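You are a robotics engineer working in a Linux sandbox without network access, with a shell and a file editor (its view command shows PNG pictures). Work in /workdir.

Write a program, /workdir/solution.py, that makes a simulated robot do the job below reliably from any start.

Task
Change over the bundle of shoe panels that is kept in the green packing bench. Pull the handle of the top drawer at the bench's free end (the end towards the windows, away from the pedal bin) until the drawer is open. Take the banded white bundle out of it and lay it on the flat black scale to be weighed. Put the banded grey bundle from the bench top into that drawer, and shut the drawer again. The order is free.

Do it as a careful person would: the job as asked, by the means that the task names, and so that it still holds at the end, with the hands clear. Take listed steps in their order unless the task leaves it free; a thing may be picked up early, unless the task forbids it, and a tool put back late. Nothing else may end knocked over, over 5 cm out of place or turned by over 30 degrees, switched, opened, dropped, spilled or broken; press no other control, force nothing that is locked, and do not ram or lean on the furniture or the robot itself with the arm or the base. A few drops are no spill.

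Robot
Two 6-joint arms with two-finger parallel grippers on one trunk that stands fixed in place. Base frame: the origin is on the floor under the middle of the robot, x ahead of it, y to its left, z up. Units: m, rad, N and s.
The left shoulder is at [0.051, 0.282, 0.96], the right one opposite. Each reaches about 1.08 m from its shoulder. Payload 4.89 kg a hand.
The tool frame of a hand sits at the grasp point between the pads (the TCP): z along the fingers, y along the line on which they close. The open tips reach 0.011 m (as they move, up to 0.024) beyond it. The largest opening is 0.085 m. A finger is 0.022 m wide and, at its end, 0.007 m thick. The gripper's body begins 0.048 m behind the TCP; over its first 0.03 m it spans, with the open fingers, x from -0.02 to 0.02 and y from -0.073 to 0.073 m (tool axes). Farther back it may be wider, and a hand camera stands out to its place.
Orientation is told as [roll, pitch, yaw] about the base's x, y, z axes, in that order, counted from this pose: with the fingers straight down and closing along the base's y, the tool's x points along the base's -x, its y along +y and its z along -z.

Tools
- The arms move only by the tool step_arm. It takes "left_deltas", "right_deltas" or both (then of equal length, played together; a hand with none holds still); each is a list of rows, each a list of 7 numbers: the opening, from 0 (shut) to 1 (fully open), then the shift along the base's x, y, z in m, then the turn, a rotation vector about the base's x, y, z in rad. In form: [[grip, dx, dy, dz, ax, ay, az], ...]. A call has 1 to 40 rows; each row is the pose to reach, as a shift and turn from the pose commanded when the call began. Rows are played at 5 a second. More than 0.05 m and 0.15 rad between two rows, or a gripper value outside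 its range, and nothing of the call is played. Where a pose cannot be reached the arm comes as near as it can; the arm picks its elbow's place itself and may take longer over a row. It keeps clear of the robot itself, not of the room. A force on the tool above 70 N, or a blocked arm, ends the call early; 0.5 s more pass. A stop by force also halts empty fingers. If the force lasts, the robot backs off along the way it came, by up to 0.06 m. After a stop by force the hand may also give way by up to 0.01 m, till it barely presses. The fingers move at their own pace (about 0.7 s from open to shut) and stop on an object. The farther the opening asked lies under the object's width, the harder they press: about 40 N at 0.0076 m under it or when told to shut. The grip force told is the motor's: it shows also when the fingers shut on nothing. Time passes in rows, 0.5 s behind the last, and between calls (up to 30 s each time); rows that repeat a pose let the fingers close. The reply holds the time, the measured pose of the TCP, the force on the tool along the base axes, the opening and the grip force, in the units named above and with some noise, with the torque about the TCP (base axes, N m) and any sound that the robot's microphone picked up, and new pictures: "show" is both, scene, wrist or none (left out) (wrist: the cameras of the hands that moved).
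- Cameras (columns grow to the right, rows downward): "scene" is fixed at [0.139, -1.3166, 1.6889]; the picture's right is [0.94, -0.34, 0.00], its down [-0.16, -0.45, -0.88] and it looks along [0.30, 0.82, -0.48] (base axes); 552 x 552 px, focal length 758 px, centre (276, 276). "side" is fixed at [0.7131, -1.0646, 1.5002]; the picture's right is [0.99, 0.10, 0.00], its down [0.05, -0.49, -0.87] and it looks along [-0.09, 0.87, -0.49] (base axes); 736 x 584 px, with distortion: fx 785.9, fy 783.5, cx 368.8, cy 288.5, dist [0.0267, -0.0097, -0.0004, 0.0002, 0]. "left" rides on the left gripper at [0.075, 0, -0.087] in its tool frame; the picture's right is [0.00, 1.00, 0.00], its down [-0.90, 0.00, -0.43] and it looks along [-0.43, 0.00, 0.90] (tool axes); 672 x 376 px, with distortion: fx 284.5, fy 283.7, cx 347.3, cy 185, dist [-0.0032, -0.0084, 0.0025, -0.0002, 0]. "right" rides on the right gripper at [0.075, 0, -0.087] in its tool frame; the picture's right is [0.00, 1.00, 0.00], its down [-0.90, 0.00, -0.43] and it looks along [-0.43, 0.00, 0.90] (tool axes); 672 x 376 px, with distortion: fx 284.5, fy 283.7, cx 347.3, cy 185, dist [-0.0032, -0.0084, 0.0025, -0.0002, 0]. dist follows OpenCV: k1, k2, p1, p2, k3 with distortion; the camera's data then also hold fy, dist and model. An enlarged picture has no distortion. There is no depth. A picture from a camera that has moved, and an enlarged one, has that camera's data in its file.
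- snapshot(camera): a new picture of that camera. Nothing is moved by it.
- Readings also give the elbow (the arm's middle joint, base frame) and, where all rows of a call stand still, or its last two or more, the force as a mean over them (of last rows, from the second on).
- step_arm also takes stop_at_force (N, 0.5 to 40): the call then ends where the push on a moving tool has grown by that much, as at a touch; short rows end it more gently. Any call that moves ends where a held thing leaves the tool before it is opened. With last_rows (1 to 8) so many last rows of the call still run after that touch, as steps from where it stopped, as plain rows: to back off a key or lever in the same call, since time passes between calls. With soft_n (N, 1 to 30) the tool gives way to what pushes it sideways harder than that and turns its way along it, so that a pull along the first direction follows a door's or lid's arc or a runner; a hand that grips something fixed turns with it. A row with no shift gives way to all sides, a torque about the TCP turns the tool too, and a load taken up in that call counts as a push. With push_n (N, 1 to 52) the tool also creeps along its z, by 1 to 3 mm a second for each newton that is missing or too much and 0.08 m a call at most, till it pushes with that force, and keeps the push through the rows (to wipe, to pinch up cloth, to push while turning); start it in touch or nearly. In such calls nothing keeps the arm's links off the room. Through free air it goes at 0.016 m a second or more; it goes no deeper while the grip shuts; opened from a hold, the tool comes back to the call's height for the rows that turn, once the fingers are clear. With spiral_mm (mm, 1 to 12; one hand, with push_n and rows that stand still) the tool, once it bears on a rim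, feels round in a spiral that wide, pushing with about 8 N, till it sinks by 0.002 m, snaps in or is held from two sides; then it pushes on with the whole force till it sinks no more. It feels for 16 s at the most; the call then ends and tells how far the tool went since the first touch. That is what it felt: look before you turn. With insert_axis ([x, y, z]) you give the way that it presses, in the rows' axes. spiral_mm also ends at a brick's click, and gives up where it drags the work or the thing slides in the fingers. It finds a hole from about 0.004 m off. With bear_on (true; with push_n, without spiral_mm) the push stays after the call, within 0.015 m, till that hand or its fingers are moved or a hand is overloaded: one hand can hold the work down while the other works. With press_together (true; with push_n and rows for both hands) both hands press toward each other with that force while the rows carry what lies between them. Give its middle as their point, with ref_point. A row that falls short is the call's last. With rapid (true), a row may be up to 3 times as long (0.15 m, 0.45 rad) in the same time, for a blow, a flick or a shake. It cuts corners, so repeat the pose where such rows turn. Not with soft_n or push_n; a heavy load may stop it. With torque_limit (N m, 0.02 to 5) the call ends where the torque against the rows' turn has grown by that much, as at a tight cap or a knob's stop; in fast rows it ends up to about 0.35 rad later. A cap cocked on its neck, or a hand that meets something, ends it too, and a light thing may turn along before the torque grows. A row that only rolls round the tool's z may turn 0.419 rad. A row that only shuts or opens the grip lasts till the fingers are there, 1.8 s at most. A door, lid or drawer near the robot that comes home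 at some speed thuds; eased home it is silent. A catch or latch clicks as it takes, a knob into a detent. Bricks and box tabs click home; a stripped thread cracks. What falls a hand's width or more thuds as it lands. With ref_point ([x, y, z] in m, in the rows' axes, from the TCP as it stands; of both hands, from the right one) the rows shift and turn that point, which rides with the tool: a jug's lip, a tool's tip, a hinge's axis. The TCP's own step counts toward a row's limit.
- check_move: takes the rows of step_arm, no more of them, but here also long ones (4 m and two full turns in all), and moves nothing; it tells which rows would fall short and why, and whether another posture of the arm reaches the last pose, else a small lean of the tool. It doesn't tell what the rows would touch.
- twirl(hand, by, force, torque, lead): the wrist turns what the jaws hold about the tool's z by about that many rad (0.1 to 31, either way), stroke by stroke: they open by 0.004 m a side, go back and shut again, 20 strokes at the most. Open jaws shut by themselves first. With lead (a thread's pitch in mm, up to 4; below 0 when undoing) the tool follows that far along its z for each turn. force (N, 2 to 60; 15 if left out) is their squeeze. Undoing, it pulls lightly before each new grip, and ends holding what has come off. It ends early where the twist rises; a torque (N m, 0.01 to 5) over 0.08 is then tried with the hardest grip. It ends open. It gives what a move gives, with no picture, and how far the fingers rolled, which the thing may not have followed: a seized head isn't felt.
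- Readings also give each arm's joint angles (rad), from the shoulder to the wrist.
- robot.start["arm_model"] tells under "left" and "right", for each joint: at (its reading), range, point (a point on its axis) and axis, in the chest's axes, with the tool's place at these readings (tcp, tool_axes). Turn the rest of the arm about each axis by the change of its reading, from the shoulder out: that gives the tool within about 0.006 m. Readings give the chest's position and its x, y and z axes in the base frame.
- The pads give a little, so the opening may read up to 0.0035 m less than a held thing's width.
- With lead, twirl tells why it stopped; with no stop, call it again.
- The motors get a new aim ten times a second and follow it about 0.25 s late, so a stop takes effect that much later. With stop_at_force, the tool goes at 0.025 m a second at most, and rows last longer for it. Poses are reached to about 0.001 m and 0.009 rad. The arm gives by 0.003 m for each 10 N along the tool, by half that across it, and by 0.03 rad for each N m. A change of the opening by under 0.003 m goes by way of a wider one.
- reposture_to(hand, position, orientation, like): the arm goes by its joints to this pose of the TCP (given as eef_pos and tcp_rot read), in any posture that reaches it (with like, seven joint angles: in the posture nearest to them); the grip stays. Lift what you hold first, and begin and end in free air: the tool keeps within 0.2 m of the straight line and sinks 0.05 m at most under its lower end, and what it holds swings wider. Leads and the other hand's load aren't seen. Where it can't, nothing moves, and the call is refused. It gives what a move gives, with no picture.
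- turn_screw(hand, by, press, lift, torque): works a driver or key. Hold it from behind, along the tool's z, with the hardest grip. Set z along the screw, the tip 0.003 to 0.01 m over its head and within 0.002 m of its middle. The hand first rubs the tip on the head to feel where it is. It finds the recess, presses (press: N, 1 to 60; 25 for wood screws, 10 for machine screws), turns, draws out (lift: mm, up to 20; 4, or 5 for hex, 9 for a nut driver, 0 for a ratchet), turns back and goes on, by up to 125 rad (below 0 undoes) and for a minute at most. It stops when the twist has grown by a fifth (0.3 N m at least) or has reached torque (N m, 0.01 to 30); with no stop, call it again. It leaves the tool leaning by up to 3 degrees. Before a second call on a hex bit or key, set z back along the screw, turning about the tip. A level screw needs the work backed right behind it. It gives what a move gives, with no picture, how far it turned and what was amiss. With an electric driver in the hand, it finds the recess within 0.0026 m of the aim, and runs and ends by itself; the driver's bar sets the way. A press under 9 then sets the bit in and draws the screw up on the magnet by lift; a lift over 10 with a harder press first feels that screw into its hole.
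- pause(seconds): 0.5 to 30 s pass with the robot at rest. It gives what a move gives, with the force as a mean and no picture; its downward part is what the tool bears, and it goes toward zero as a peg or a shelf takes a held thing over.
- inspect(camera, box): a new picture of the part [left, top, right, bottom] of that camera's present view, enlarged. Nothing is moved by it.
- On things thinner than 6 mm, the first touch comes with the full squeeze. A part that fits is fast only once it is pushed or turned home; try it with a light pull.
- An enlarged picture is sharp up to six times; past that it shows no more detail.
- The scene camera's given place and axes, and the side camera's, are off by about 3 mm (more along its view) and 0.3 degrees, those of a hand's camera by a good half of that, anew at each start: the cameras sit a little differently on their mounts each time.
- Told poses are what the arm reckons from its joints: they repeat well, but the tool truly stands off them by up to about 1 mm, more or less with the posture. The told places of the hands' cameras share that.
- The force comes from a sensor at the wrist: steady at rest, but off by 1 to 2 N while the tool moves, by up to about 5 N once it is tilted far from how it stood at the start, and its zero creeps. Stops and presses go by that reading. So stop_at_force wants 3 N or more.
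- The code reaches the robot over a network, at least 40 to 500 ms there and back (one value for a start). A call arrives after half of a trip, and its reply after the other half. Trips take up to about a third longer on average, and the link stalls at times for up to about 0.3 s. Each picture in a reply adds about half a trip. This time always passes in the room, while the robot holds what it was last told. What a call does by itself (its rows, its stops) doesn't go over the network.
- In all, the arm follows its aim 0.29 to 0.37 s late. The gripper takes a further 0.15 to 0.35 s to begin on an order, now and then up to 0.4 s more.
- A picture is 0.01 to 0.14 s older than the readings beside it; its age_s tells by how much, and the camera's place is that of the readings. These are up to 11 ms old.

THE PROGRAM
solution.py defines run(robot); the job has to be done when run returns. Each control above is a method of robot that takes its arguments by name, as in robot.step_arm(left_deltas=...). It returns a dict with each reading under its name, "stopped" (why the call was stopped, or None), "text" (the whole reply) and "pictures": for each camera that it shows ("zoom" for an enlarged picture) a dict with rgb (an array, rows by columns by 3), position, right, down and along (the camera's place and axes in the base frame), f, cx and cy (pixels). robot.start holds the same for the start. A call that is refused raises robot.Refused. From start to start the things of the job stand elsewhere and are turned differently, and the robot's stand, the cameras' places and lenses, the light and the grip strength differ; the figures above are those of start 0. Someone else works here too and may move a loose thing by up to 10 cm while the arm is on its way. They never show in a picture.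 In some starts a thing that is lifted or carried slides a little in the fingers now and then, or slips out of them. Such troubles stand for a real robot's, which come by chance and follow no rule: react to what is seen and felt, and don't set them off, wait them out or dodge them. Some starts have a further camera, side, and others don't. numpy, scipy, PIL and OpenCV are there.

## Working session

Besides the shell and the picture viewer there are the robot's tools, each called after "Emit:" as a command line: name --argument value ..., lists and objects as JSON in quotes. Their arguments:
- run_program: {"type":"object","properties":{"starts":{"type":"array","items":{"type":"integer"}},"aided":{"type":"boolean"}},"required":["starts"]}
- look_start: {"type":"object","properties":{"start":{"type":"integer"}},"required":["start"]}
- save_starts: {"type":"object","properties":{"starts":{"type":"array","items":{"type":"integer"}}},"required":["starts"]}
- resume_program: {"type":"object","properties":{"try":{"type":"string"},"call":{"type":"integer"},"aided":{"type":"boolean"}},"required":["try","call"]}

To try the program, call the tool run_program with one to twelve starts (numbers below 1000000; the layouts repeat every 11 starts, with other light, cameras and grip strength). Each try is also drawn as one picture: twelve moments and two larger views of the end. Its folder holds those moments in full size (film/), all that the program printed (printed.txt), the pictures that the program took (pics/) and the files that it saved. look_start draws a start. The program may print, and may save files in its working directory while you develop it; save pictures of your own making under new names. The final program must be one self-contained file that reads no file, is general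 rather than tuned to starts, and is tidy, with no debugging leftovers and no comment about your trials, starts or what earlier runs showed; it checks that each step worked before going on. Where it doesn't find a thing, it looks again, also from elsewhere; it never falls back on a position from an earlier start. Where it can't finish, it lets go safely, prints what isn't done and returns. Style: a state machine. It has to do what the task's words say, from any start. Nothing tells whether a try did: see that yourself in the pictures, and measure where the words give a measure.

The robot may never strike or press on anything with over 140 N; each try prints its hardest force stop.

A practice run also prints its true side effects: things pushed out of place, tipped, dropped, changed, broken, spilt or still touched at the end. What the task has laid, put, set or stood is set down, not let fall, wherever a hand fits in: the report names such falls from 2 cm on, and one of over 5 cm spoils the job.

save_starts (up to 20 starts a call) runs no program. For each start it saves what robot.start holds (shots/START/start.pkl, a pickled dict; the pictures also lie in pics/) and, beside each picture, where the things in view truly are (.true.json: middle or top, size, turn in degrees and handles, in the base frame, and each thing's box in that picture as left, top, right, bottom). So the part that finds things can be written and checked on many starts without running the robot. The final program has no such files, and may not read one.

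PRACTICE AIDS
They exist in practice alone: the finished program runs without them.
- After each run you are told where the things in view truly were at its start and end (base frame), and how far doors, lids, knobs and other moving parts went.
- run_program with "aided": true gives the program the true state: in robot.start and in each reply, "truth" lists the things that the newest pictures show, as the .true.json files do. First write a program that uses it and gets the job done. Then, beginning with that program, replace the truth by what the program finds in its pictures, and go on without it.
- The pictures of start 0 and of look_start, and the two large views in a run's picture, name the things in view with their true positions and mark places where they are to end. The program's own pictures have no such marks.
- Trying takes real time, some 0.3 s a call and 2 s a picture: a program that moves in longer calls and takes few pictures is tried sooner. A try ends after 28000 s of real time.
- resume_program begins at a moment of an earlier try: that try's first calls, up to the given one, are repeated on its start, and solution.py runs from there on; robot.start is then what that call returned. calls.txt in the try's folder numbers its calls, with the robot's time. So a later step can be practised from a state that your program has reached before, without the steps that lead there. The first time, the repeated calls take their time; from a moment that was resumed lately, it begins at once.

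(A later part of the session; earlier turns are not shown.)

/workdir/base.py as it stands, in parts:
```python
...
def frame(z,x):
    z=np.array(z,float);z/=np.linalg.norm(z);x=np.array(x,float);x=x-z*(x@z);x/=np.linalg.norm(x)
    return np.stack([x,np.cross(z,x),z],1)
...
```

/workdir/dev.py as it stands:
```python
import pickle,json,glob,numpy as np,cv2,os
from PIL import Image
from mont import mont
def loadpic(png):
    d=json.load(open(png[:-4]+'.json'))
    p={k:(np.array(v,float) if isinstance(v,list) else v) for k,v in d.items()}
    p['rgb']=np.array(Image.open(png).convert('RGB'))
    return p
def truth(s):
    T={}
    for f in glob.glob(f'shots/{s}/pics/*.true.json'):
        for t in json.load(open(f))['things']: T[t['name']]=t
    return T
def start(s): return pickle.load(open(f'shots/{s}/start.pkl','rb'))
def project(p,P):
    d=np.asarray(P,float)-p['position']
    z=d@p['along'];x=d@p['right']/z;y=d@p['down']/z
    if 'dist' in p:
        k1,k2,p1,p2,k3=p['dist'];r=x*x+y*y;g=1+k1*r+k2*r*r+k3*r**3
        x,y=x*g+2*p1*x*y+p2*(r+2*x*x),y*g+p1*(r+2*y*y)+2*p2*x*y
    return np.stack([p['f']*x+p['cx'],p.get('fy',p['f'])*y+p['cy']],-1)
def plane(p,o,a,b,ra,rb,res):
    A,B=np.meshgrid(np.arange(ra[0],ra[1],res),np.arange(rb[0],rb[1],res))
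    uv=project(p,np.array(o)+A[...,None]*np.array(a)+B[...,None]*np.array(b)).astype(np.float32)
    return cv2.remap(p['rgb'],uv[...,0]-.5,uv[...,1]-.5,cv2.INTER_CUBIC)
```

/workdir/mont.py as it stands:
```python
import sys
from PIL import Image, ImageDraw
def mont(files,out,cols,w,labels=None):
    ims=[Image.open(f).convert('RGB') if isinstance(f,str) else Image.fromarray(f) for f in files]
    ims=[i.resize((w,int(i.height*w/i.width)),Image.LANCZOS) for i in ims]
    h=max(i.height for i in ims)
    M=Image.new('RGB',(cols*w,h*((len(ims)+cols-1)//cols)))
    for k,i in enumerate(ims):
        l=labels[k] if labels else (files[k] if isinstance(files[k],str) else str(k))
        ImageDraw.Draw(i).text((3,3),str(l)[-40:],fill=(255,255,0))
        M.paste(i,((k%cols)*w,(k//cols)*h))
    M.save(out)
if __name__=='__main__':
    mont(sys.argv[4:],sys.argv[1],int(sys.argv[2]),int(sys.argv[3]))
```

View /workdir/v/a.png

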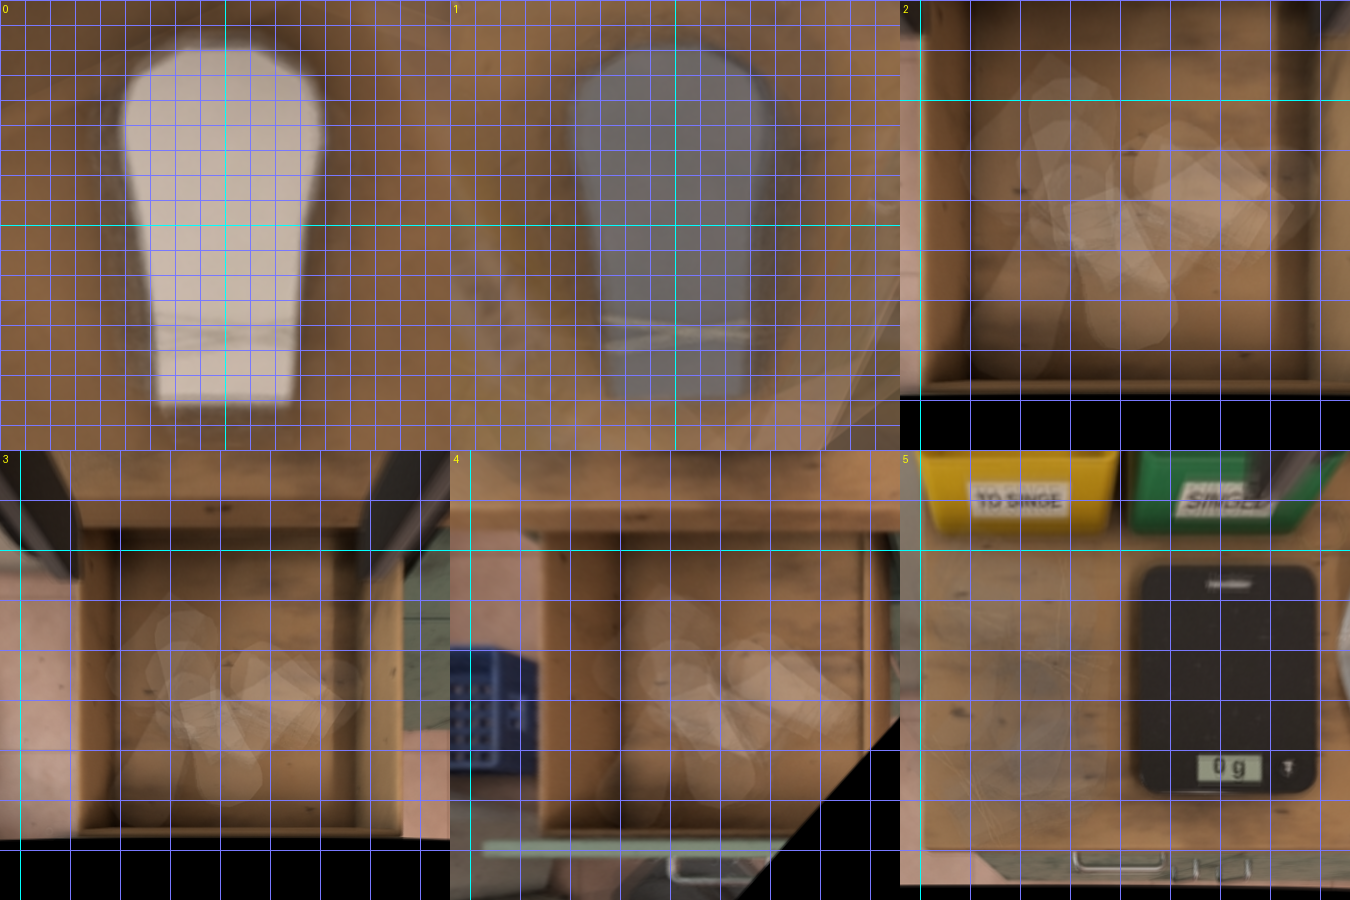

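```bash
cd /workdir; mkdir -p src; cat > src/a_head.py <<'E'
"""Changes over the bundle of shoe panels in the packing bench's top drawer.

The right hand works the drawer and watches from the side; the left hand moves the bundles.
Once the bench is found, all places are in its frame: the origin lies on the floor under the top's
free front corner, x runs along the front, y into the bench and z up. Units: m, rad, N.
"""
from collections import Counter, namedtuple

import cv2
import numpy as np
from scipy.optimize import minimize
from scipy.spatial.transform import Rotation

# The bench and its drawer (shut).
TOP_Z, TOP_UNDERSIDE_Z = 0.80, 0.77
DRAWER_X, DRAWER_FRONT_Y = (0.052, 0.388), (0.022, 0.049)
DRAWER_FLOOR_Z, DRAWER_WALL_Z, DRAWER_FRONT_Z = 0.632, 0.722, 0.768
DRAWER_TRAVEL = 0.33
HANDLE_LENGTH, HANDLE_THICKNESS, HANDLE_STANDOFF = 0.106, 0.010, 0.030

# The scale; its display is at its -y end.
SCALE_SIZE = np.array([0.17, 0.22, 0.018])
PAN_OFFSET, DISPLAY_OFFSET = 0.018, 0.088

# A panel's outline; its wide end is at +y.
HALF_PANEL = [(0.026, -0.070), (0.029, -0.030), (0.032, 0.0), (0.038, 0.035), (0.034, 0.055), (0.013, 0.070)]
PANEL = np.array(HALF_PANEL + [(-x, y) for x, y in reversed(HALF_PANEL)])
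THICKNESS = {"white": 0.048, "grey": 0.058}

# The hands.
MAX_WIDTH = 0.085
CAMERA_IN_TOOL = np.array([0.075, 0.0, -0.087])
FINGERS_DOWN = np.diag([-1.0, 1.0, -1.0])

X, Y, UP = np.eye(3)


# ---------------------------------------------------------------- geometry

class Pose(namedtuple("Pose", "p R")):
    """A place and a turn; also the frame that they span."""

    def outer(self, points):
        return np.asarray(points) @ self.R.T + self.p

    def inner(self, points):
        return (np.asarray(points) - self.p) @ self.R

    def times(self, other):
        return Pose(self.outer(other.p), self.R @ other.R)

    def inverse(self):
        return Pose(-self.p @ self.R, self.R.T)

    def shifted(self, by):
        return Pose(self.p + by, self.R)

    def at_height(self, z):
        return Pose(np.array([self.p[0], self.p[1], z]), self.R)

    def backed(self, by):
        return self.shifted(-by * self.R[:, 2])


BASE = Pose(np.zeros(3), np.eye(3))


def norm(v):
    return np.linalg.norm(v, axis=-1)


def unit(v):
    return v / np.maximum(norm(v), 1e-9)[..., None]


def turn(vector):
    return cv2.Rodrigues(np.asarray(vector, float))[0]


def turn_between(R_from, R_to):
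    return Rotation.from_matrix(R_to @ R_from.T).as_rotvec()


def level_pose(x, y, z, yaw):
    return Pose(np.array([x, y, z], float), turn(yaw * UP))


def with_z(points, z):
    points = np.asarray(points, float)
    return np.concatenate([points, np.full(points.shape[:-1] + (1,), z)], -1)


def grid(*axes):
    return np.stack(np.meshgrid(*axes, indexing="ij"), -1)


def ramp(value, zero, one):
    return np.clip((value - zero) / (one - zero), 0, 1)


def along_outline(polygon, count):
    """Evenly spaced points on a closed polygon, and their outward normals."""
    sides = np.roll(polygon, -1, 0) - polygon
    lengths = norm(sides) + 1e-12
    ends = np.cumsum(lengths)
    at = (np.arange(count) + 0.5) / count * ends[-1]
    i = np.searchsorted(ends, at)
    points = polygon[i] + sides[i] * (1 - (ends[i] - at) / lengths[i])[:, None]
    winding = np.sign(np.sum(polygon[:, 0] * sides[:, 1] - polygon[:, 1] * sides[:, 0]))
    return points, winding * sides[i, ::-1] * [1, -1] / lengths[i, None]


def bundle_corners(colour):
    return np.vstack([with_z(PANEL, side * THICKNESS[colour] / 2) for side in (1, -1)])


def hand_balls(width):
    """Balls (x, y, z, radius) in the tool frame that fill the hand at this opening."""
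    tip, half = 0.011 + 0.013 * np.sqrt(max(0.0, 1 - width / MAX_WIDTH)), width / 2
    quarter = [(0.006, half + 0.004, tip - back, 0.006) for back in (0.005, 0.015, 0.025, 0.035)]
    quarter.append((0.005, half + 0.011, tip - 0.047, 0.013))
    quarter += list(np.linspace((0.007, half + 0.019, tip - 0.058, 0.013), (0.007, 0.061, tip - 0.098, 0.013), 4))
    quarter += list(np.linspace((0.011, half + 0.004, tip - 0.052, 0.009), (0.011, 0.015, -0.080, 0.009), 4))
    quarter += [(0.020, 0.020, z, 0.013) for z in (-0.095, -0.115)]
    balls = [np.multiply(ball, (sx, sy, 1, 1)) for ball in quarter for sx in (1, -1) for sy in (1, -1)]
    balls += [(0, 0, z, 0.041) for z in np.arange(-0.115, -0.27, -0.018)]
    balls += [(-0.045, y, z, 0.018) for y in (-0.009, 0.009) for z in (-0.097, -0.115)]
    balls += [(0.081, 0, -0.102, 0.022), (0.052, 0, -0.116, 0.012)]
    return np.array(balls)


E
cat > src/b_see.py <<'E'
# ---------------------------------------------------------------- seeing

class View:
    """A picture with its camera in a given frame. Hidden pixels hold NaN."""

    def __init__(self, picture, frame):
        axes = np.stack([picture["right"], picture["down"], picture["along"]], 1)
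        self.picture, self.frame = picture, frame
        self.camera = frame.inverse().times(Pose(np.asarray(picture["position"], float), axes))
        self.focal = np.array([picture["f"], picture.get("fy", picture["f"])])
        self.centre = np.array([picture["cx"], picture["cy"]]) - 0.5
        self.dist = picture.get("dist", np.zeros(5))
        r, g, b = np.log(cv2.GaussianBlur(np.float32(picture["rgb"]), (0, 0), 0.8) + 5).transpose(2, 0, 1)
        self.tones = np.dstack([g, r - g, g - b])  # brightness, redness, yellowness

    def reframe(self, frame):
        self.camera = frame.inverse().times(self.frame.times(self.camera))
        self.frame = frame

    def project(self, points):
        local = self.camera.inner(points)
        depth = np.maximum(local[..., 2], 1e-6)
        x, y = np.clip(local[..., 0] / depth, -9, 9), np.clip(local[..., 1] / depth, -9, 9)
        k1, k2, p1, p2, k3 = self.dist
        r2 = np.minimum(x * x + y * y, 2.5)
        gain = 1 + r2 * (k1 + r2 * (k2 + r2 * k3))
        bent = [x * gain + 2 * p1 * x * y + p2 * (r2 + 2 * x * x), y * gain + p1 * (r2 + 2 * y * y) + 2 * p2 * x * y]
        return np.stack(bent, -1) * self.focal + self.centre

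    def read(self, image, points):
        return read_pixels(image, self.project(points))

    def hide(self, pose, balls):
        """Blanks out what these balls cover."""
        mask = np.zeros(self.tones.shape[:2], np.uint8)
        middles = pose.outer(balls[:, :3])
        for pixel, local, radius in zip(self.project(middles), self.camera.inner(middles), balls[:, 3]):
            if local[2] > 2.5 * radius:
                cv2.circle(mask, (int(pixel[0]), int(pixel[1])), int(1.2 * self.focal[0] * radius / local[2]) + 2, 1, -1)
        self.tones[mask > 0] = np.nan

    def against_wood(self, points):
        """The tones relative to those of the bare wood among these points; None if too few are seen."""
        seen = self.read(self.tones, points).reshape(-1, 3)
        seen = seen[(seen[:, 1] > 0.05) & (seen[:, 2] > 0.2) & (seen[:, 2] < 1.0)]
        if len(seen) < 10:
            return None
        return self.tones - np.median(seen[seen[:, 2] >= np.percentile(seen[:, 2], 75) - 0.15], 0)


def read_pixels(image, pixels):
    """The image's values at these pixels, interpolated; NaN outside."""
    flat = np.float32(pixels).reshape(1, -1, 2)
    parts = [cv2.remap(image, flat[:, i:i + 30000], None, cv2.INTER_LINEAR, borderValue=(np.nan,) * 4)[0]
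             for i in range(0, flat.shape[1], 30000)]
    return np.concatenate(parts).reshape(pixels.shape[:-1] + image.shape[2:])


def seen_mean(values, least=0.5):
    """Mean along the last axis; it fades where less than the given share of the values is seen."""
    seen = np.isfinite(values)
    return np.where(seen, values, 0).sum(-1) / np.maximum(seen.sum(-1), least * values.shape[-1])


def match_shape(view, image, z, xs, ys, inside, outside, yaws, cell):
    """The level pose at height z, within the ranges xs and ys, that puts the image's high values
    at the points inside and its low ones at the points outside. Returns (score, pose)."""
    n = int(norm(np.vstack([inside, outside])).max() / cell) + 2
    places = grid(*[np.arange(low - n * cell, high + n * cell, cell) for low, high in (xs, ys)])
    plan = np.nan_to_num(view.read(image, with_z(places, z)) - 0.5)
    best = (-np.inf, None)
    for yaw in yaws:
        kernel = np.zeros((2 * n + 1, 2 * n + 1), np.float32)
        for points, sign in ((inside, 1), (outside, -1)):
            cells = np.rint(points @ turn(yaw * UP)[:2, :2].T / cell).astype(int) + n
            np.add.at(kernel, tuple(cells.T), sign / len(points))
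        _, score, _, (j, i) = cv2.minMaxLoc(cv2.matchTemplate(plan, kernel, cv2.TM_CCORR))
        if score > best[0]:
            best = (score, level_pose(*places[i + n, j + n], z, yaw))
    return best


def outline_template(polygon, depths, gaps):
    points, normals = along_outline(polygon, 160)
    return np.vstack([points - d * normals for d in depths]), np.vstack([points + d * normals for d in gaps])


def polish(score, pose, steps):
    """Climbs score(pose) by shifts and turns of about these six sizes; a size of 0 stays fixed."""
    basis = np.diag(steps)[np.nonzero(steps)]

    def changed(amounts):
        change = amounts @ basis
        return Pose(pose.p + change[:3], turn(change[3:]) @ pose.R)

    n = len(basis)
    result = minimize(lambda amounts: -score(changed(amounts)), np.zeros(n), method="Nelder-Mead", options={
        "initial_simplex": np.vstack([np.zeros(n), np.eye(n)]), "xatol": 0.04, "fatol": 1e-3, "maxfev": 70 * n})
    return -result.fun, changed(result.x)


def find_corner(view):
    """The frame of the wooden top's free front corner, roughly, or None. The view is in the base frame."""
    _, red, yellow = (view.tones - np.nanpercentile(view.tones, 30, axis=(0, 1))).transpose(2, 0, 1)
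    wood = ramp(yellow, 0.14, 0.26) * ramp(yellow, 1.0, 0.8) * ramp(red, -0.15, -0.02)
    reach, across = np.arange(0.004, 0.30, 0.004), np.arange(0.004, 0.04, 0.004)
    strip, rim = grid(reach, across).reshape(-1, 2), grid(reach - 0.03, -across).reshape(-1, 2)
    score, corner = match_shape(view, wood, TOP_Z, (0.3, 1.0), (-0.4, 0.7), np.vstack([strip, strip[:, ::-1]]),
                                np.vstack([rim, rim[:, ::-1]]), np.radians(np.arange(-110, 0, 1.5)), 0.005)
    return corner.at_height(0) if score > 0.55 else None


def fit_edge(view, along, inward, length):
    """How far the top's edge lies inward of where the view's frame has it: (at the corner, per metre)."""
    z = TOP_Z if view.camera.p @ inward > 0 else TOP_UNDERSIDE_Z
    at, offsets = np.arange(0.025, length, 0.005), np.arange(-0.03, 0.03, 0.0005)
    yellow = view.read(view.tones, grid(at, offsets) @ [along, inward] + z * UP)[..., 2]
    rise = np.nan_to_num(np.gradient(cv2.GaussianBlur(yellow, (0, 0), sigmaX=3, sigmaY=1), axis=1))
    found = offsets[rise.argmax(1)]
    lines = [np.polyfit(at[[i, j]], found[[i, j]], 1) for i in range(0, len(at), 4) for j in range(i + 12, len(at), 4)]
    near = max((abs(np.polyval(line, at) - found) < 0.0015 for line in lines), key=np.sum) & (rise.max(1) > 0.008)
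    return np.polyfit(at[near], found[near], 1)[::-1] if near.mean() > 0.35 else None


def refine_corner(view):
    """The bench's frame from its two edges in a view from above, or None."""
    front, end = fit_edge(view, X, Y, 0.5), fit_edge(view, Y, X, 0.3)
    if front is None or end is None or abs(front[1] + end[1]) > 0.03:
        return None
    return view.frame.times(level_pose(end[0], front[0], 0, 0.75 * front[1] - 0.25 * end[1]))


def find_handle(views, around, spans):
    """The middle of the steel bar before the green front, within these spans of a place, or None."""
    bar = np.linspace(-0.45, 0.45, 16)[:, None] * HANDLE_LENGTH * X
    ends = np.array([[-0.5], [0.5]]) * HANDLE_LENGTH * X
    ends_in, ends_out = (np.vstack([ends * (1 + sign * k) for k in (0.03, 0.07, 0.11, 0.15)]) for sign in (-1, 1))
    panel = around + grid(np.linspace(-0.14, 0.14, 29), [HANDLE_STANDOFF], np.linspace(-0.06, 0.02, 9))
    looks = []
    for view in views:
        green = view.read(view.tones, panel).reshape(-1, 3)
        if np.isfinite(green[:, 0]).sum() > 20:
            light, red, _ = (view.tones - np.nanmedian(green, 0)).transpose(2, 0, 1)
            steel = np.maximum(ramp(red, 0.04, 0.2), ramp(light, 0.3, 0.8))
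            looks.append((view, steel, HANDLE_THICKNESS * unit(np.cross(around - view.camera.p, X))))
    if not looks:
        return None

    def scores(places):
        total = 0
        for view, steel, side in looks:
            def mean(points):
                return seen_mean(view.read(steel, places[:, None] + points) - 0.5)
            on = mean(np.vstack([bar + k * side for k in (-0.35, 0, 0.35)]))
            off = np.maximum(*[mean(np.vstack([bar + sign * k * side for k in (0.65, 1.1)])) for sign in (1, -1)])
            total = total + 0.7 * (on - off) + 0.3 * (mean(ends_in) - mean(ends_out))
        return total / len(looks)

    best, spans = around, np.asarray(spans)
    for cell in (0.003, 0.0007):
        places = best + grid(*[np.arange(-n, n + 1) * cell for n in np.ceil(spans / cell)]).reshape(-1, 3)
        rated = scores(places)
        best, spans = places[rated.argmax()], np.minimum(spans, 0.004)
    return best if rated.max() > 0.35 else None


TOP_POINTS = with_z(grid(np.arange(0.01, 0.42, 0.01), np.arange(0.01, 0.3, 0.01)), TOP_Z)


def find_scale(view):
    """The pose of the scale's top, or None."""
    tones = view.against_wood(TOP_POINTS)
    if tones is None:
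        return None
    light, red, yellow = tones.transpose(2, 0, 1)
    black = ramp(light, -0.25, -0.6) * ramp(red + yellow, -0.15, -0.45) * ramp(red, -0.9, -0.65)
    outline = np.array([(1, 1), (-1, 1), (-1, -1), (1, -1)]) * SCALE_SIZE[:2] / 2
    score, pose = match_shape(view, black, TOP_Z + SCALE_SIZE[2], (0.05, 0.55), (0.03, 0.35),
                              *outline_template(outline, (0.005, 0.02, 0.04), (0.006, 0.012)),
                              np.radians(np.arange(-90, 90, 4)), 0.004)
    if score < 0.45:
        return None
    inside, outside = (with_z(part, 0) for part in outline_template(outline, (0.002, 0.006), (0.002, 0.006)))
    _, pose = polish(lambda at: seen_mean(view.read(black, at.outer(inside)) - view.read(black, at.outer(outside))),
                     pose, (0.004, 0.004, 0, 0, 0, 0.04))
    display = grid(np.linspace(-0.028, 0.028, 9), np.linspace(-0.008, 0.008, 4) - DISPLAY_OFFSET, [0]).reshape(-1, 3)
    near, far = (seen_mean(view.read(tones, pose.outer(display * sign))[:, 0]) for sign in (1, -1))
    return Pose(pose.p, turn(np.pi * UP) @ pose.R) if far > near + 0.4 else pose


class BundleLook:
    """Rates how well a bundle's pose agrees with one view."""

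    def __init__(self, view, tones, colour):
        self.view, self.tones, self.corners = view, tones, bundle_corners(colour)
        light, red, yellow = tones.transpose(2, 0, 1)
        self.body = ramp(red + yellow, -0.18, -0.48) * ramp(red, -0.8, -0.6)
        shade = ramp(light, 0.1, 0.35) if colour == "white" else ramp(light, -0.6, -0.35) * ramp(light, 0.45, 0.25)
        self.face = self.body * shade

    def learn_face(self, pose):
        """Narrows the face's shade to the one that is seen at this pose."""
        middle = with_z(along_outline(PANEL * 0.6, 60)[0], self.corners[0, 2])
        seen = self.view.read(self.tones, pose.outer(middle))[:, 0]
        if np.isfinite(seen).any():
            self.face = self.body * ramp(abs(self.tones[..., 0] - np.nanmedian(seen)), 0.4, 0.1)

    def contrast(self, image, polygon, pixel_size):
        points, normals = along_outline(polygon, 64)
        gaps = np.maximum(np.array([0.0015, 0.004]) / pixel_size, [0.8, 2.0])[:, None, None] * normals
        inside, outside = read_pixels(image, np.stack([points - gaps, points + gaps]))
        return seen_mean((inside - outside).ravel(), 0.7)

    def rate(self, pose):
        pixels = self.view.project(pose.outer(self.corners))
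        sight = self.view.camera.p - pose.p
        pixel_size = norm(sight) / self.view.focal[0]
        face = np.split(pixels, 2)[0 if sight @ pose.R[:, 2] > 0 else 1]
        hull = np.float64(cv2.convexHull(np.float32(pixels))[:, 0])
        return 0.7 * self.contrast(self.face, face, pixel_size) + 0.3 * self.contrast(self.body, hull, pixel_size)


Surface = namedtuple("Surface", "name z xs ys")
Bundle = namedtuple("Bundle", "colour pose surface score")


def wood_points(surface):
    if surface.name != "drawer":
        return TOP_POINTS
    return with_z(grid(np.arange(*surface.xs, 0.01), np.arange(surface.ys[0], 0, 0.01)), surface.z)


def find_flat_bundle(view, colour, surface):
    """The bundle of this colour where it lies flat on the surface, or None."""
    tones = view.against_wood(wood_points(surface))
    if tones is None:
        return None
    look = BundleLook(view, tones, colour)
    score, top = match_shape(view, look.face, surface.z + THICKNESS[colour], surface.xs, surface.ys,
                             *outline_template(PANEL, (0.003, 0.007, 0.018), (0.004, 0.008)),
                             np.radians(np.arange(0, 360, 5)), 0.002)
    if score < 0.3:
        return None
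    pose = top.shifted(-THICKNESS[colour] / 2 * UP)
    look.learn_face(pose)
    score, pose = max((polish(look.rate, Pose(pose.p, turn(yaw * UP) @ pose.R), (0.003, 0.003, 0, 0, 0, 0.05))
                       for yaw in (0, np.pi)), key=lambda found: found[0])
    return Bundle(colour, pose, surface, score) if score > 0.3 else None


E
cat > t2.py <<'E'
import dev,pickle,time,sys
exec(open('src/a_head.py').read()+open('src/b_see.py').read())
np.set_printoptions(precision=1,suppress=True,linewidth=200)
s2=2**-.5
def tf(T):
    H=np.array(T['left top drawer']['handles'][0]);return level_pose(H[0]-.212*s2,H[1]+.228*s2,0,-np.pi/4),H
def err(a,b):
    if a is None:return None
    d=b.inverse().times(a);return np.array([*d.p[:2]*1000,np.degrees(np.arctan2(d.R[1,0],d.R[0,0]))])
if __name__=='__main__':
  for s in range(0,20,2):
    S=dev.start(s);F,H=tf(dev.truth(s));o=[]
    for c in('left','right','scene','side'):
        v=View(S['pictures'][c],BASE)
        for h in('left','right'):v.hide(Pose(np.array(S[h+'_eef_pos']),FINGERS_DOWN),hand_balls(.085))
        e=err(find_corner(v),F);o.append(None if e is None else e.round())
    print(s,*o)
  for s in range(22,33):
    D=dict((p[0],(p[1],{t['name']:t for t in p[2]})) for p in pickle.load(open(f'runs/004_start{s}/pics.pkl','rb')))
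    F,H=tf(D['bench'][1]);t0=time.time()
    v=View(D['bench'][0],F.times(level_pose(.01,-.008,0,.02)));G=refine_corner(v);v.reframe(G)
    h=find_handle([v,View(D['h1'][0],G)],np.array([.22,-.008,.70]),(.05,.009,.024))
    o=[err(G,F),(G.outer(h)-H)@F.R*1000]
    T=D['drawer'][1];tp=lambda n:level_pose(*T[n]['centre'],np.radians(T[n]['yaw']))
    ob=View(D['obs'][0],G)
    for w in(v,ob):o.append(err(G.times(find_scale(w)),tp('kitchen scale')))
    print(s,*o);o=[]
    top=Surface('top',.8,(0,.5),(0,.33));dr=Surface('drawer',.632,DRAWER_X,(-.28,.05))
    for w,c,su in((v,'grey',top),(ob,'grey',top),(View(D['drawer'][0],G),'white',dr),(ob,'white',dr),(v,'white',top),(ob,'grey',dr)):
        b=find_flat_bundle(w,c,su);o.append(None if b is None else f"{err(G.times(b.pose),tp(f'banded {c} bundle'))} {b.score:.2f}")
    print('     ',*o,round(time.time()-t0,1))
E
python3 t2.py
```

```text
0 None [ 80. -15.  -1.] [381. -47.   1.] [ 91. -26.  -1.]
2 [-1.  3. -1.] [  6. -19.  -1.] [ 2. -8. -1.] [  9. -29.   1.]
4 [ 2. -1. -1.] [391. -15.  -1.] [  9. -43.   1.] [373.   3.  -1.]
6 [-4. -0. -1.] [625. -14.  -1.] [123. -29.  -1.] [586. -25.  -2.]
8 [-5. -1. -1.] [391. -22.   1.] [370. -15.  -1.] [370.  -8.  -1.]
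10 [-8.  3. -1.] [395. -19.  -1.] [ -1. -33.  -1.] [147.  -4.   1.]
12 [-8.  3. -1.] [  6. -19.  -1.] [  2. -15.  -1.] [  2. -36.   1.]
14 [ 6. 95.  2.] [391. -15.  -1.] [373.  -4.  -1.] [370.  -8.  -1.]
16 [-5. -1. -1.] [  6. -19.  -1.] [144.  -1.   1.] [366. -12.   1.]
18 [-5. -1. -1.] [398. -22.  -1.] [129. -36.   1.] [370.  -8.  -1.]
22 [ 1.4  2.1 -0.2] [ 3.   2.  -1.7] [-0.7 -3.  -0.2] [-1.1 -2.2  0.6]
      [-3.   0.2  2.9] 0.64 [-2.8  1.3  1.3] 0.46 [-1.1  1.   0.6] 0.71 [-0.2  1.7  0.5] 0.75 None None 0.6
23 [3.9 3.  0.1] [ 1.6  7.4 -5.6] [-1.5 -0.4  1.9] [-1.1  0.3  0.6]
      [-1.4  2.5  3. ] 0.62 [-1.2 -2.6  1.5] 0.60 [-3.1 -1.8  1.5] 0.63 [-0.6 -3.2  0.6] 0.62 None None 0.6
24 [ 3.9  0.4 -0. ] [ 0.9 -2.2 -3.1] [ 1.8 -1.3 -0.3] [6.1 0.3 0.3]
      [-4.3  1.3  2.1] 0.75 [-7.2 -1.7  1.7] 0.75 [-1.7 -2.1  1. ] 0.72 [ 4.5 -3.6  0.3] 0.66 None None 0.6
25 [ 2.6 -2.7 -0. ] [ 1.  -2.4  2.9] [-1.7 -5.2  1.5] [-0.8 -0.2  0.2]
      [ 3.2 -1.1  1.5] 0.77 [-2.8 -0.3  3.3] 0.55 [-0.5 -3.4  1.3] 0.78 [-1.8  2.9  1.5] 0.71 None [144.6  -1.4  70.4] 0.71 0.6
26 [ 0.8  3.1 -0. ] [ 2.2  4.2 -3.8] [-2.4 -1.6 -0.6] [-2.5 -5.4  0.3]
      [-0.9 -1.2  2.5] 0.70 [4.1 3.9 3.1] 0.53 [-1.8 -0.3  1.7] 0.65 [0.8 0.2 1.4] 0.62 None None 0.6
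27 [ 1.5  4.4 -0.1] [ 0.8  0.6 -3.1] [-1.9  0.4 -0.3] [1.8 3.6 0.4]
      [-1.2  1.3  1.4] 0.79 [1.9 4.1 1.2] 0.59 [0.9 1.  1.6] 0.73 [4.6 0.1 1. ] 0.69 None None 0.5
28 [ 1.5  5.7 -0. ] [ 2.2  3.4 -2.6] [-0.7  1.3 -0.1] [-1.8  2.9  0.4]
      [-3.4  2.1  1.5] 0.73 [-39.8  34.3 -89.5] 0.34 [-0.6  7.7  1.7] 0.64 [-3.4  4.   1.2] 0.68 None [215.   -1.6  33.9] 0.71 0.6
29 [ 3.7  3.8 -0. ] [ 2.1  1.3 -1. ] [ 0.5 -1.  -0.2] [-2.9 -2.2  0.6]
      [-0.6  2.6  1.9] 0.72 None [-3.4  0.   1.7] 0.74 [ 0.6 -1.4  0.8] 0.70 None None 0.6
30 [-0.7  4.2  0.1] [ 0.   3.1 -2.4] [-0.   5.  -0.5] [-2.7 -3.7  0.4]
      [3.1 1.8 2.2] 0.70 [-7.3  1.9 -0.8] 0.62 [-0.3  7.6  2. ] 0.62 [-1.9 -0.7  1. ] 0.70 None None 0.6
31 [ 2.6  4.  -0.1] [ 0.9  0.5 -0.3] [-1.1 -0.6  1.1] [-1.7  0.3  0.8]
      [-2.1  1.8  2.1] 0.76 None [-0.3  1.   0.2] 0.75 [1.2 1.9 0.2] 0.69 None None 0.6
32 [1.8 1.9 0.3] [ 2.5  0.6 -3.1] [-5.   0.1  2. ] [0.9 0.4 0.9]
      [0.2 1.8 1.8] 0.75 [-0.3 -0.5  1.8] 0.63 [-2.   3.4  0.8] 0.78 [ 1.1 -0.3  0.9] 0.68 None None 0.6
```

```bash
cd /workdir; cat > t3.py <<'E'
from t2 import *
np.set_printoptions(precision=2)
for s in range(0,20):
    S=dev.start(s);F,H=tf(dev.truth(s));o=[]
    for c in('left',):
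        v=View(S['pictures'][c],F)
        for h in('left','right'):v.hide(F.inverse().times(Pose(np.array(S[h+'_eef_pos']),FINGERS_DOWN)),hand_balls(.085))
        w=v.read(v.tones,with_z(grid(np.arange(.01,.04,.005),np.arange(.01,.25,.01)),.8)).reshape(-1,3)
        f=v.read(v.tones,with_z(grid(np.arange(-.3,.4,.05),np.arange(-.3,-.1,.05)),.0)).reshape(-1,3)
        g=v.read(v.tones,grid([.02],np.arange(.05,.4,.03),np.arange(.2,.6,.05))).reshape(-1,3)
        o+=['wood',np.nanmedian(w,0)[1:],'floor',np.nanmedian(f,0)[1:],'cab',np.nanmedian(g,0)[1:],'p30',np.nanpercentile(v.tones,30,axis=(0,1))[1:]]
    print(s,*o)
A=[]
for s in range(22,33):
    D=dict((p[0],(p[1],{t['name']:t for t in p[2]})) for p in pickle.load(open(f'runs/004_start{s}/pics.pkl','rb')))
    F,H=tf(D['bench'][1]);T=D['drawer'][1];o=[]
    top=Surface('top',.8,(0,.5),(0,.33));dr=Surface('drawer',.632,DRAWER_X,(-.28,.05))
    for k,c,su in(('bench','grey',top),('obs','grey',top),('drawer','white',dr),('obs','white',dr)):
        v=View(D[k][0],F);t=v.against_wood(wood_points(su));b=T[f'banded {c} bundle']
        o.append(np.median(v.read(t,F.inner([*b['centre'][:2],b['foot_top_z'][1]])+with_z(PANEL*.4,0)),0))
    A.append(o)
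print(np.min(A,0),np.median(A,0),np.max(A,0),sep='\n')
E
python3 t3.py
```

```text
0 wood [0.18 0.26] floor [0.16 0.05] cab [-0.17  0.03] p30 [0.05 0.04]
1 wood [0.26 0.33] floor [0.2  0.11] cab [-0.09  0.1 ] p30 [0.09 0.1 ]
2 wood [0.28 0.36] floor [0.22 0.14] cab [-0.1   0.08] p30 [0.11 0.12]
3 wood [0.29 0.4 ] floor [0.22 0.15] cab [-0.03  0.15] p30 [0.13 0.16]
4 wood [0.3  0.34] floor [0.24 0.11] cab [-0.06  0.08] p30 [0.14 0.09]
5 wood [0.32 0.36] floor [0.26 0.13] cab [-0.02  0.11] p30 [0.16 0.12]
6 wood [0.35 0.38] floor [0.27 0.14] cab [0.02 0.13] p30 [0.18 0.13]
7 wood [0.22 0.26] floor [0.17 0.03] cab [-0.1   0.03] p30 [0.08 0.03]
8 wood [0.25 0.33] floor [0.19 0.11] cab [-0.11  0.06] p30 [0.07 0.08]
9 wood [0.33 0.41] floor [0.27 0.17] cab [-0.03  0.17] p30 [0.18 0.16]
10 wood [0.28 0.34] floor [0.24 0.13] cab [-0.1   0.08] p30 [0.1 0.1]
11 wood [0.3  0.39] floor [0.27 0.19] cab [-0.04  0.15] p30 [0.17 0.17]
12 wood [0.23 0.33] floor [0.22 0.32] cab [-0.06  0.1 ] p30 [0.06 0.08]
13 wood [0.27 0.36] floor [0.2  0.11] cab [-0.04  0.12] p30 [0.1  0.11]
14 wood [0.27 0.39] floor [0.19 0.13] cab [-0.03  0.16] p30 [0.11 0.15]
15 wood [0.28 0.35] floor [0.21 0.11] cab [-0.05  0.13] p30 [0.11 0.11]
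16 wood [0.29 0.33] floor [0.23 0.08] cab [-0.03  0.1 ] p30 [0.12 0.09]
17 wood [0.24 0.34] floor [0.02 0.06] cab [-0.07  0.12] p30 [0.06 0.11]
18 wood [0.28 0.36] floor [0.22 0.13] cab [-0.07  0.11] p30 [0.13 0.12]
19 wood [0.29 0.31] floor [0.24 0.1 ] cab [-0.06  0.03] p30 [0.14 0.08]
[[-0.11 -0.25 -0.36]
 [ 0.06 -0.26 -0.37]
 [ 0.45 -0.24 -0.33]
 [ 0.44 -0.24 -0.31]]
[[-0.01 -0.24 -0.35]
 [ 0.11 -0.24 -0.35]
 [ 0.73 -0.23 -0.31]
 [ 0.66 -0.23 -0.3 ]]
[[ 0.06 -0.22 -0.33]
 [ 0.17 -0.23 -0.33]
 [ 0.93 -0.22 -0.29]
 [ 0.86 -0.22 -0.29]]
```

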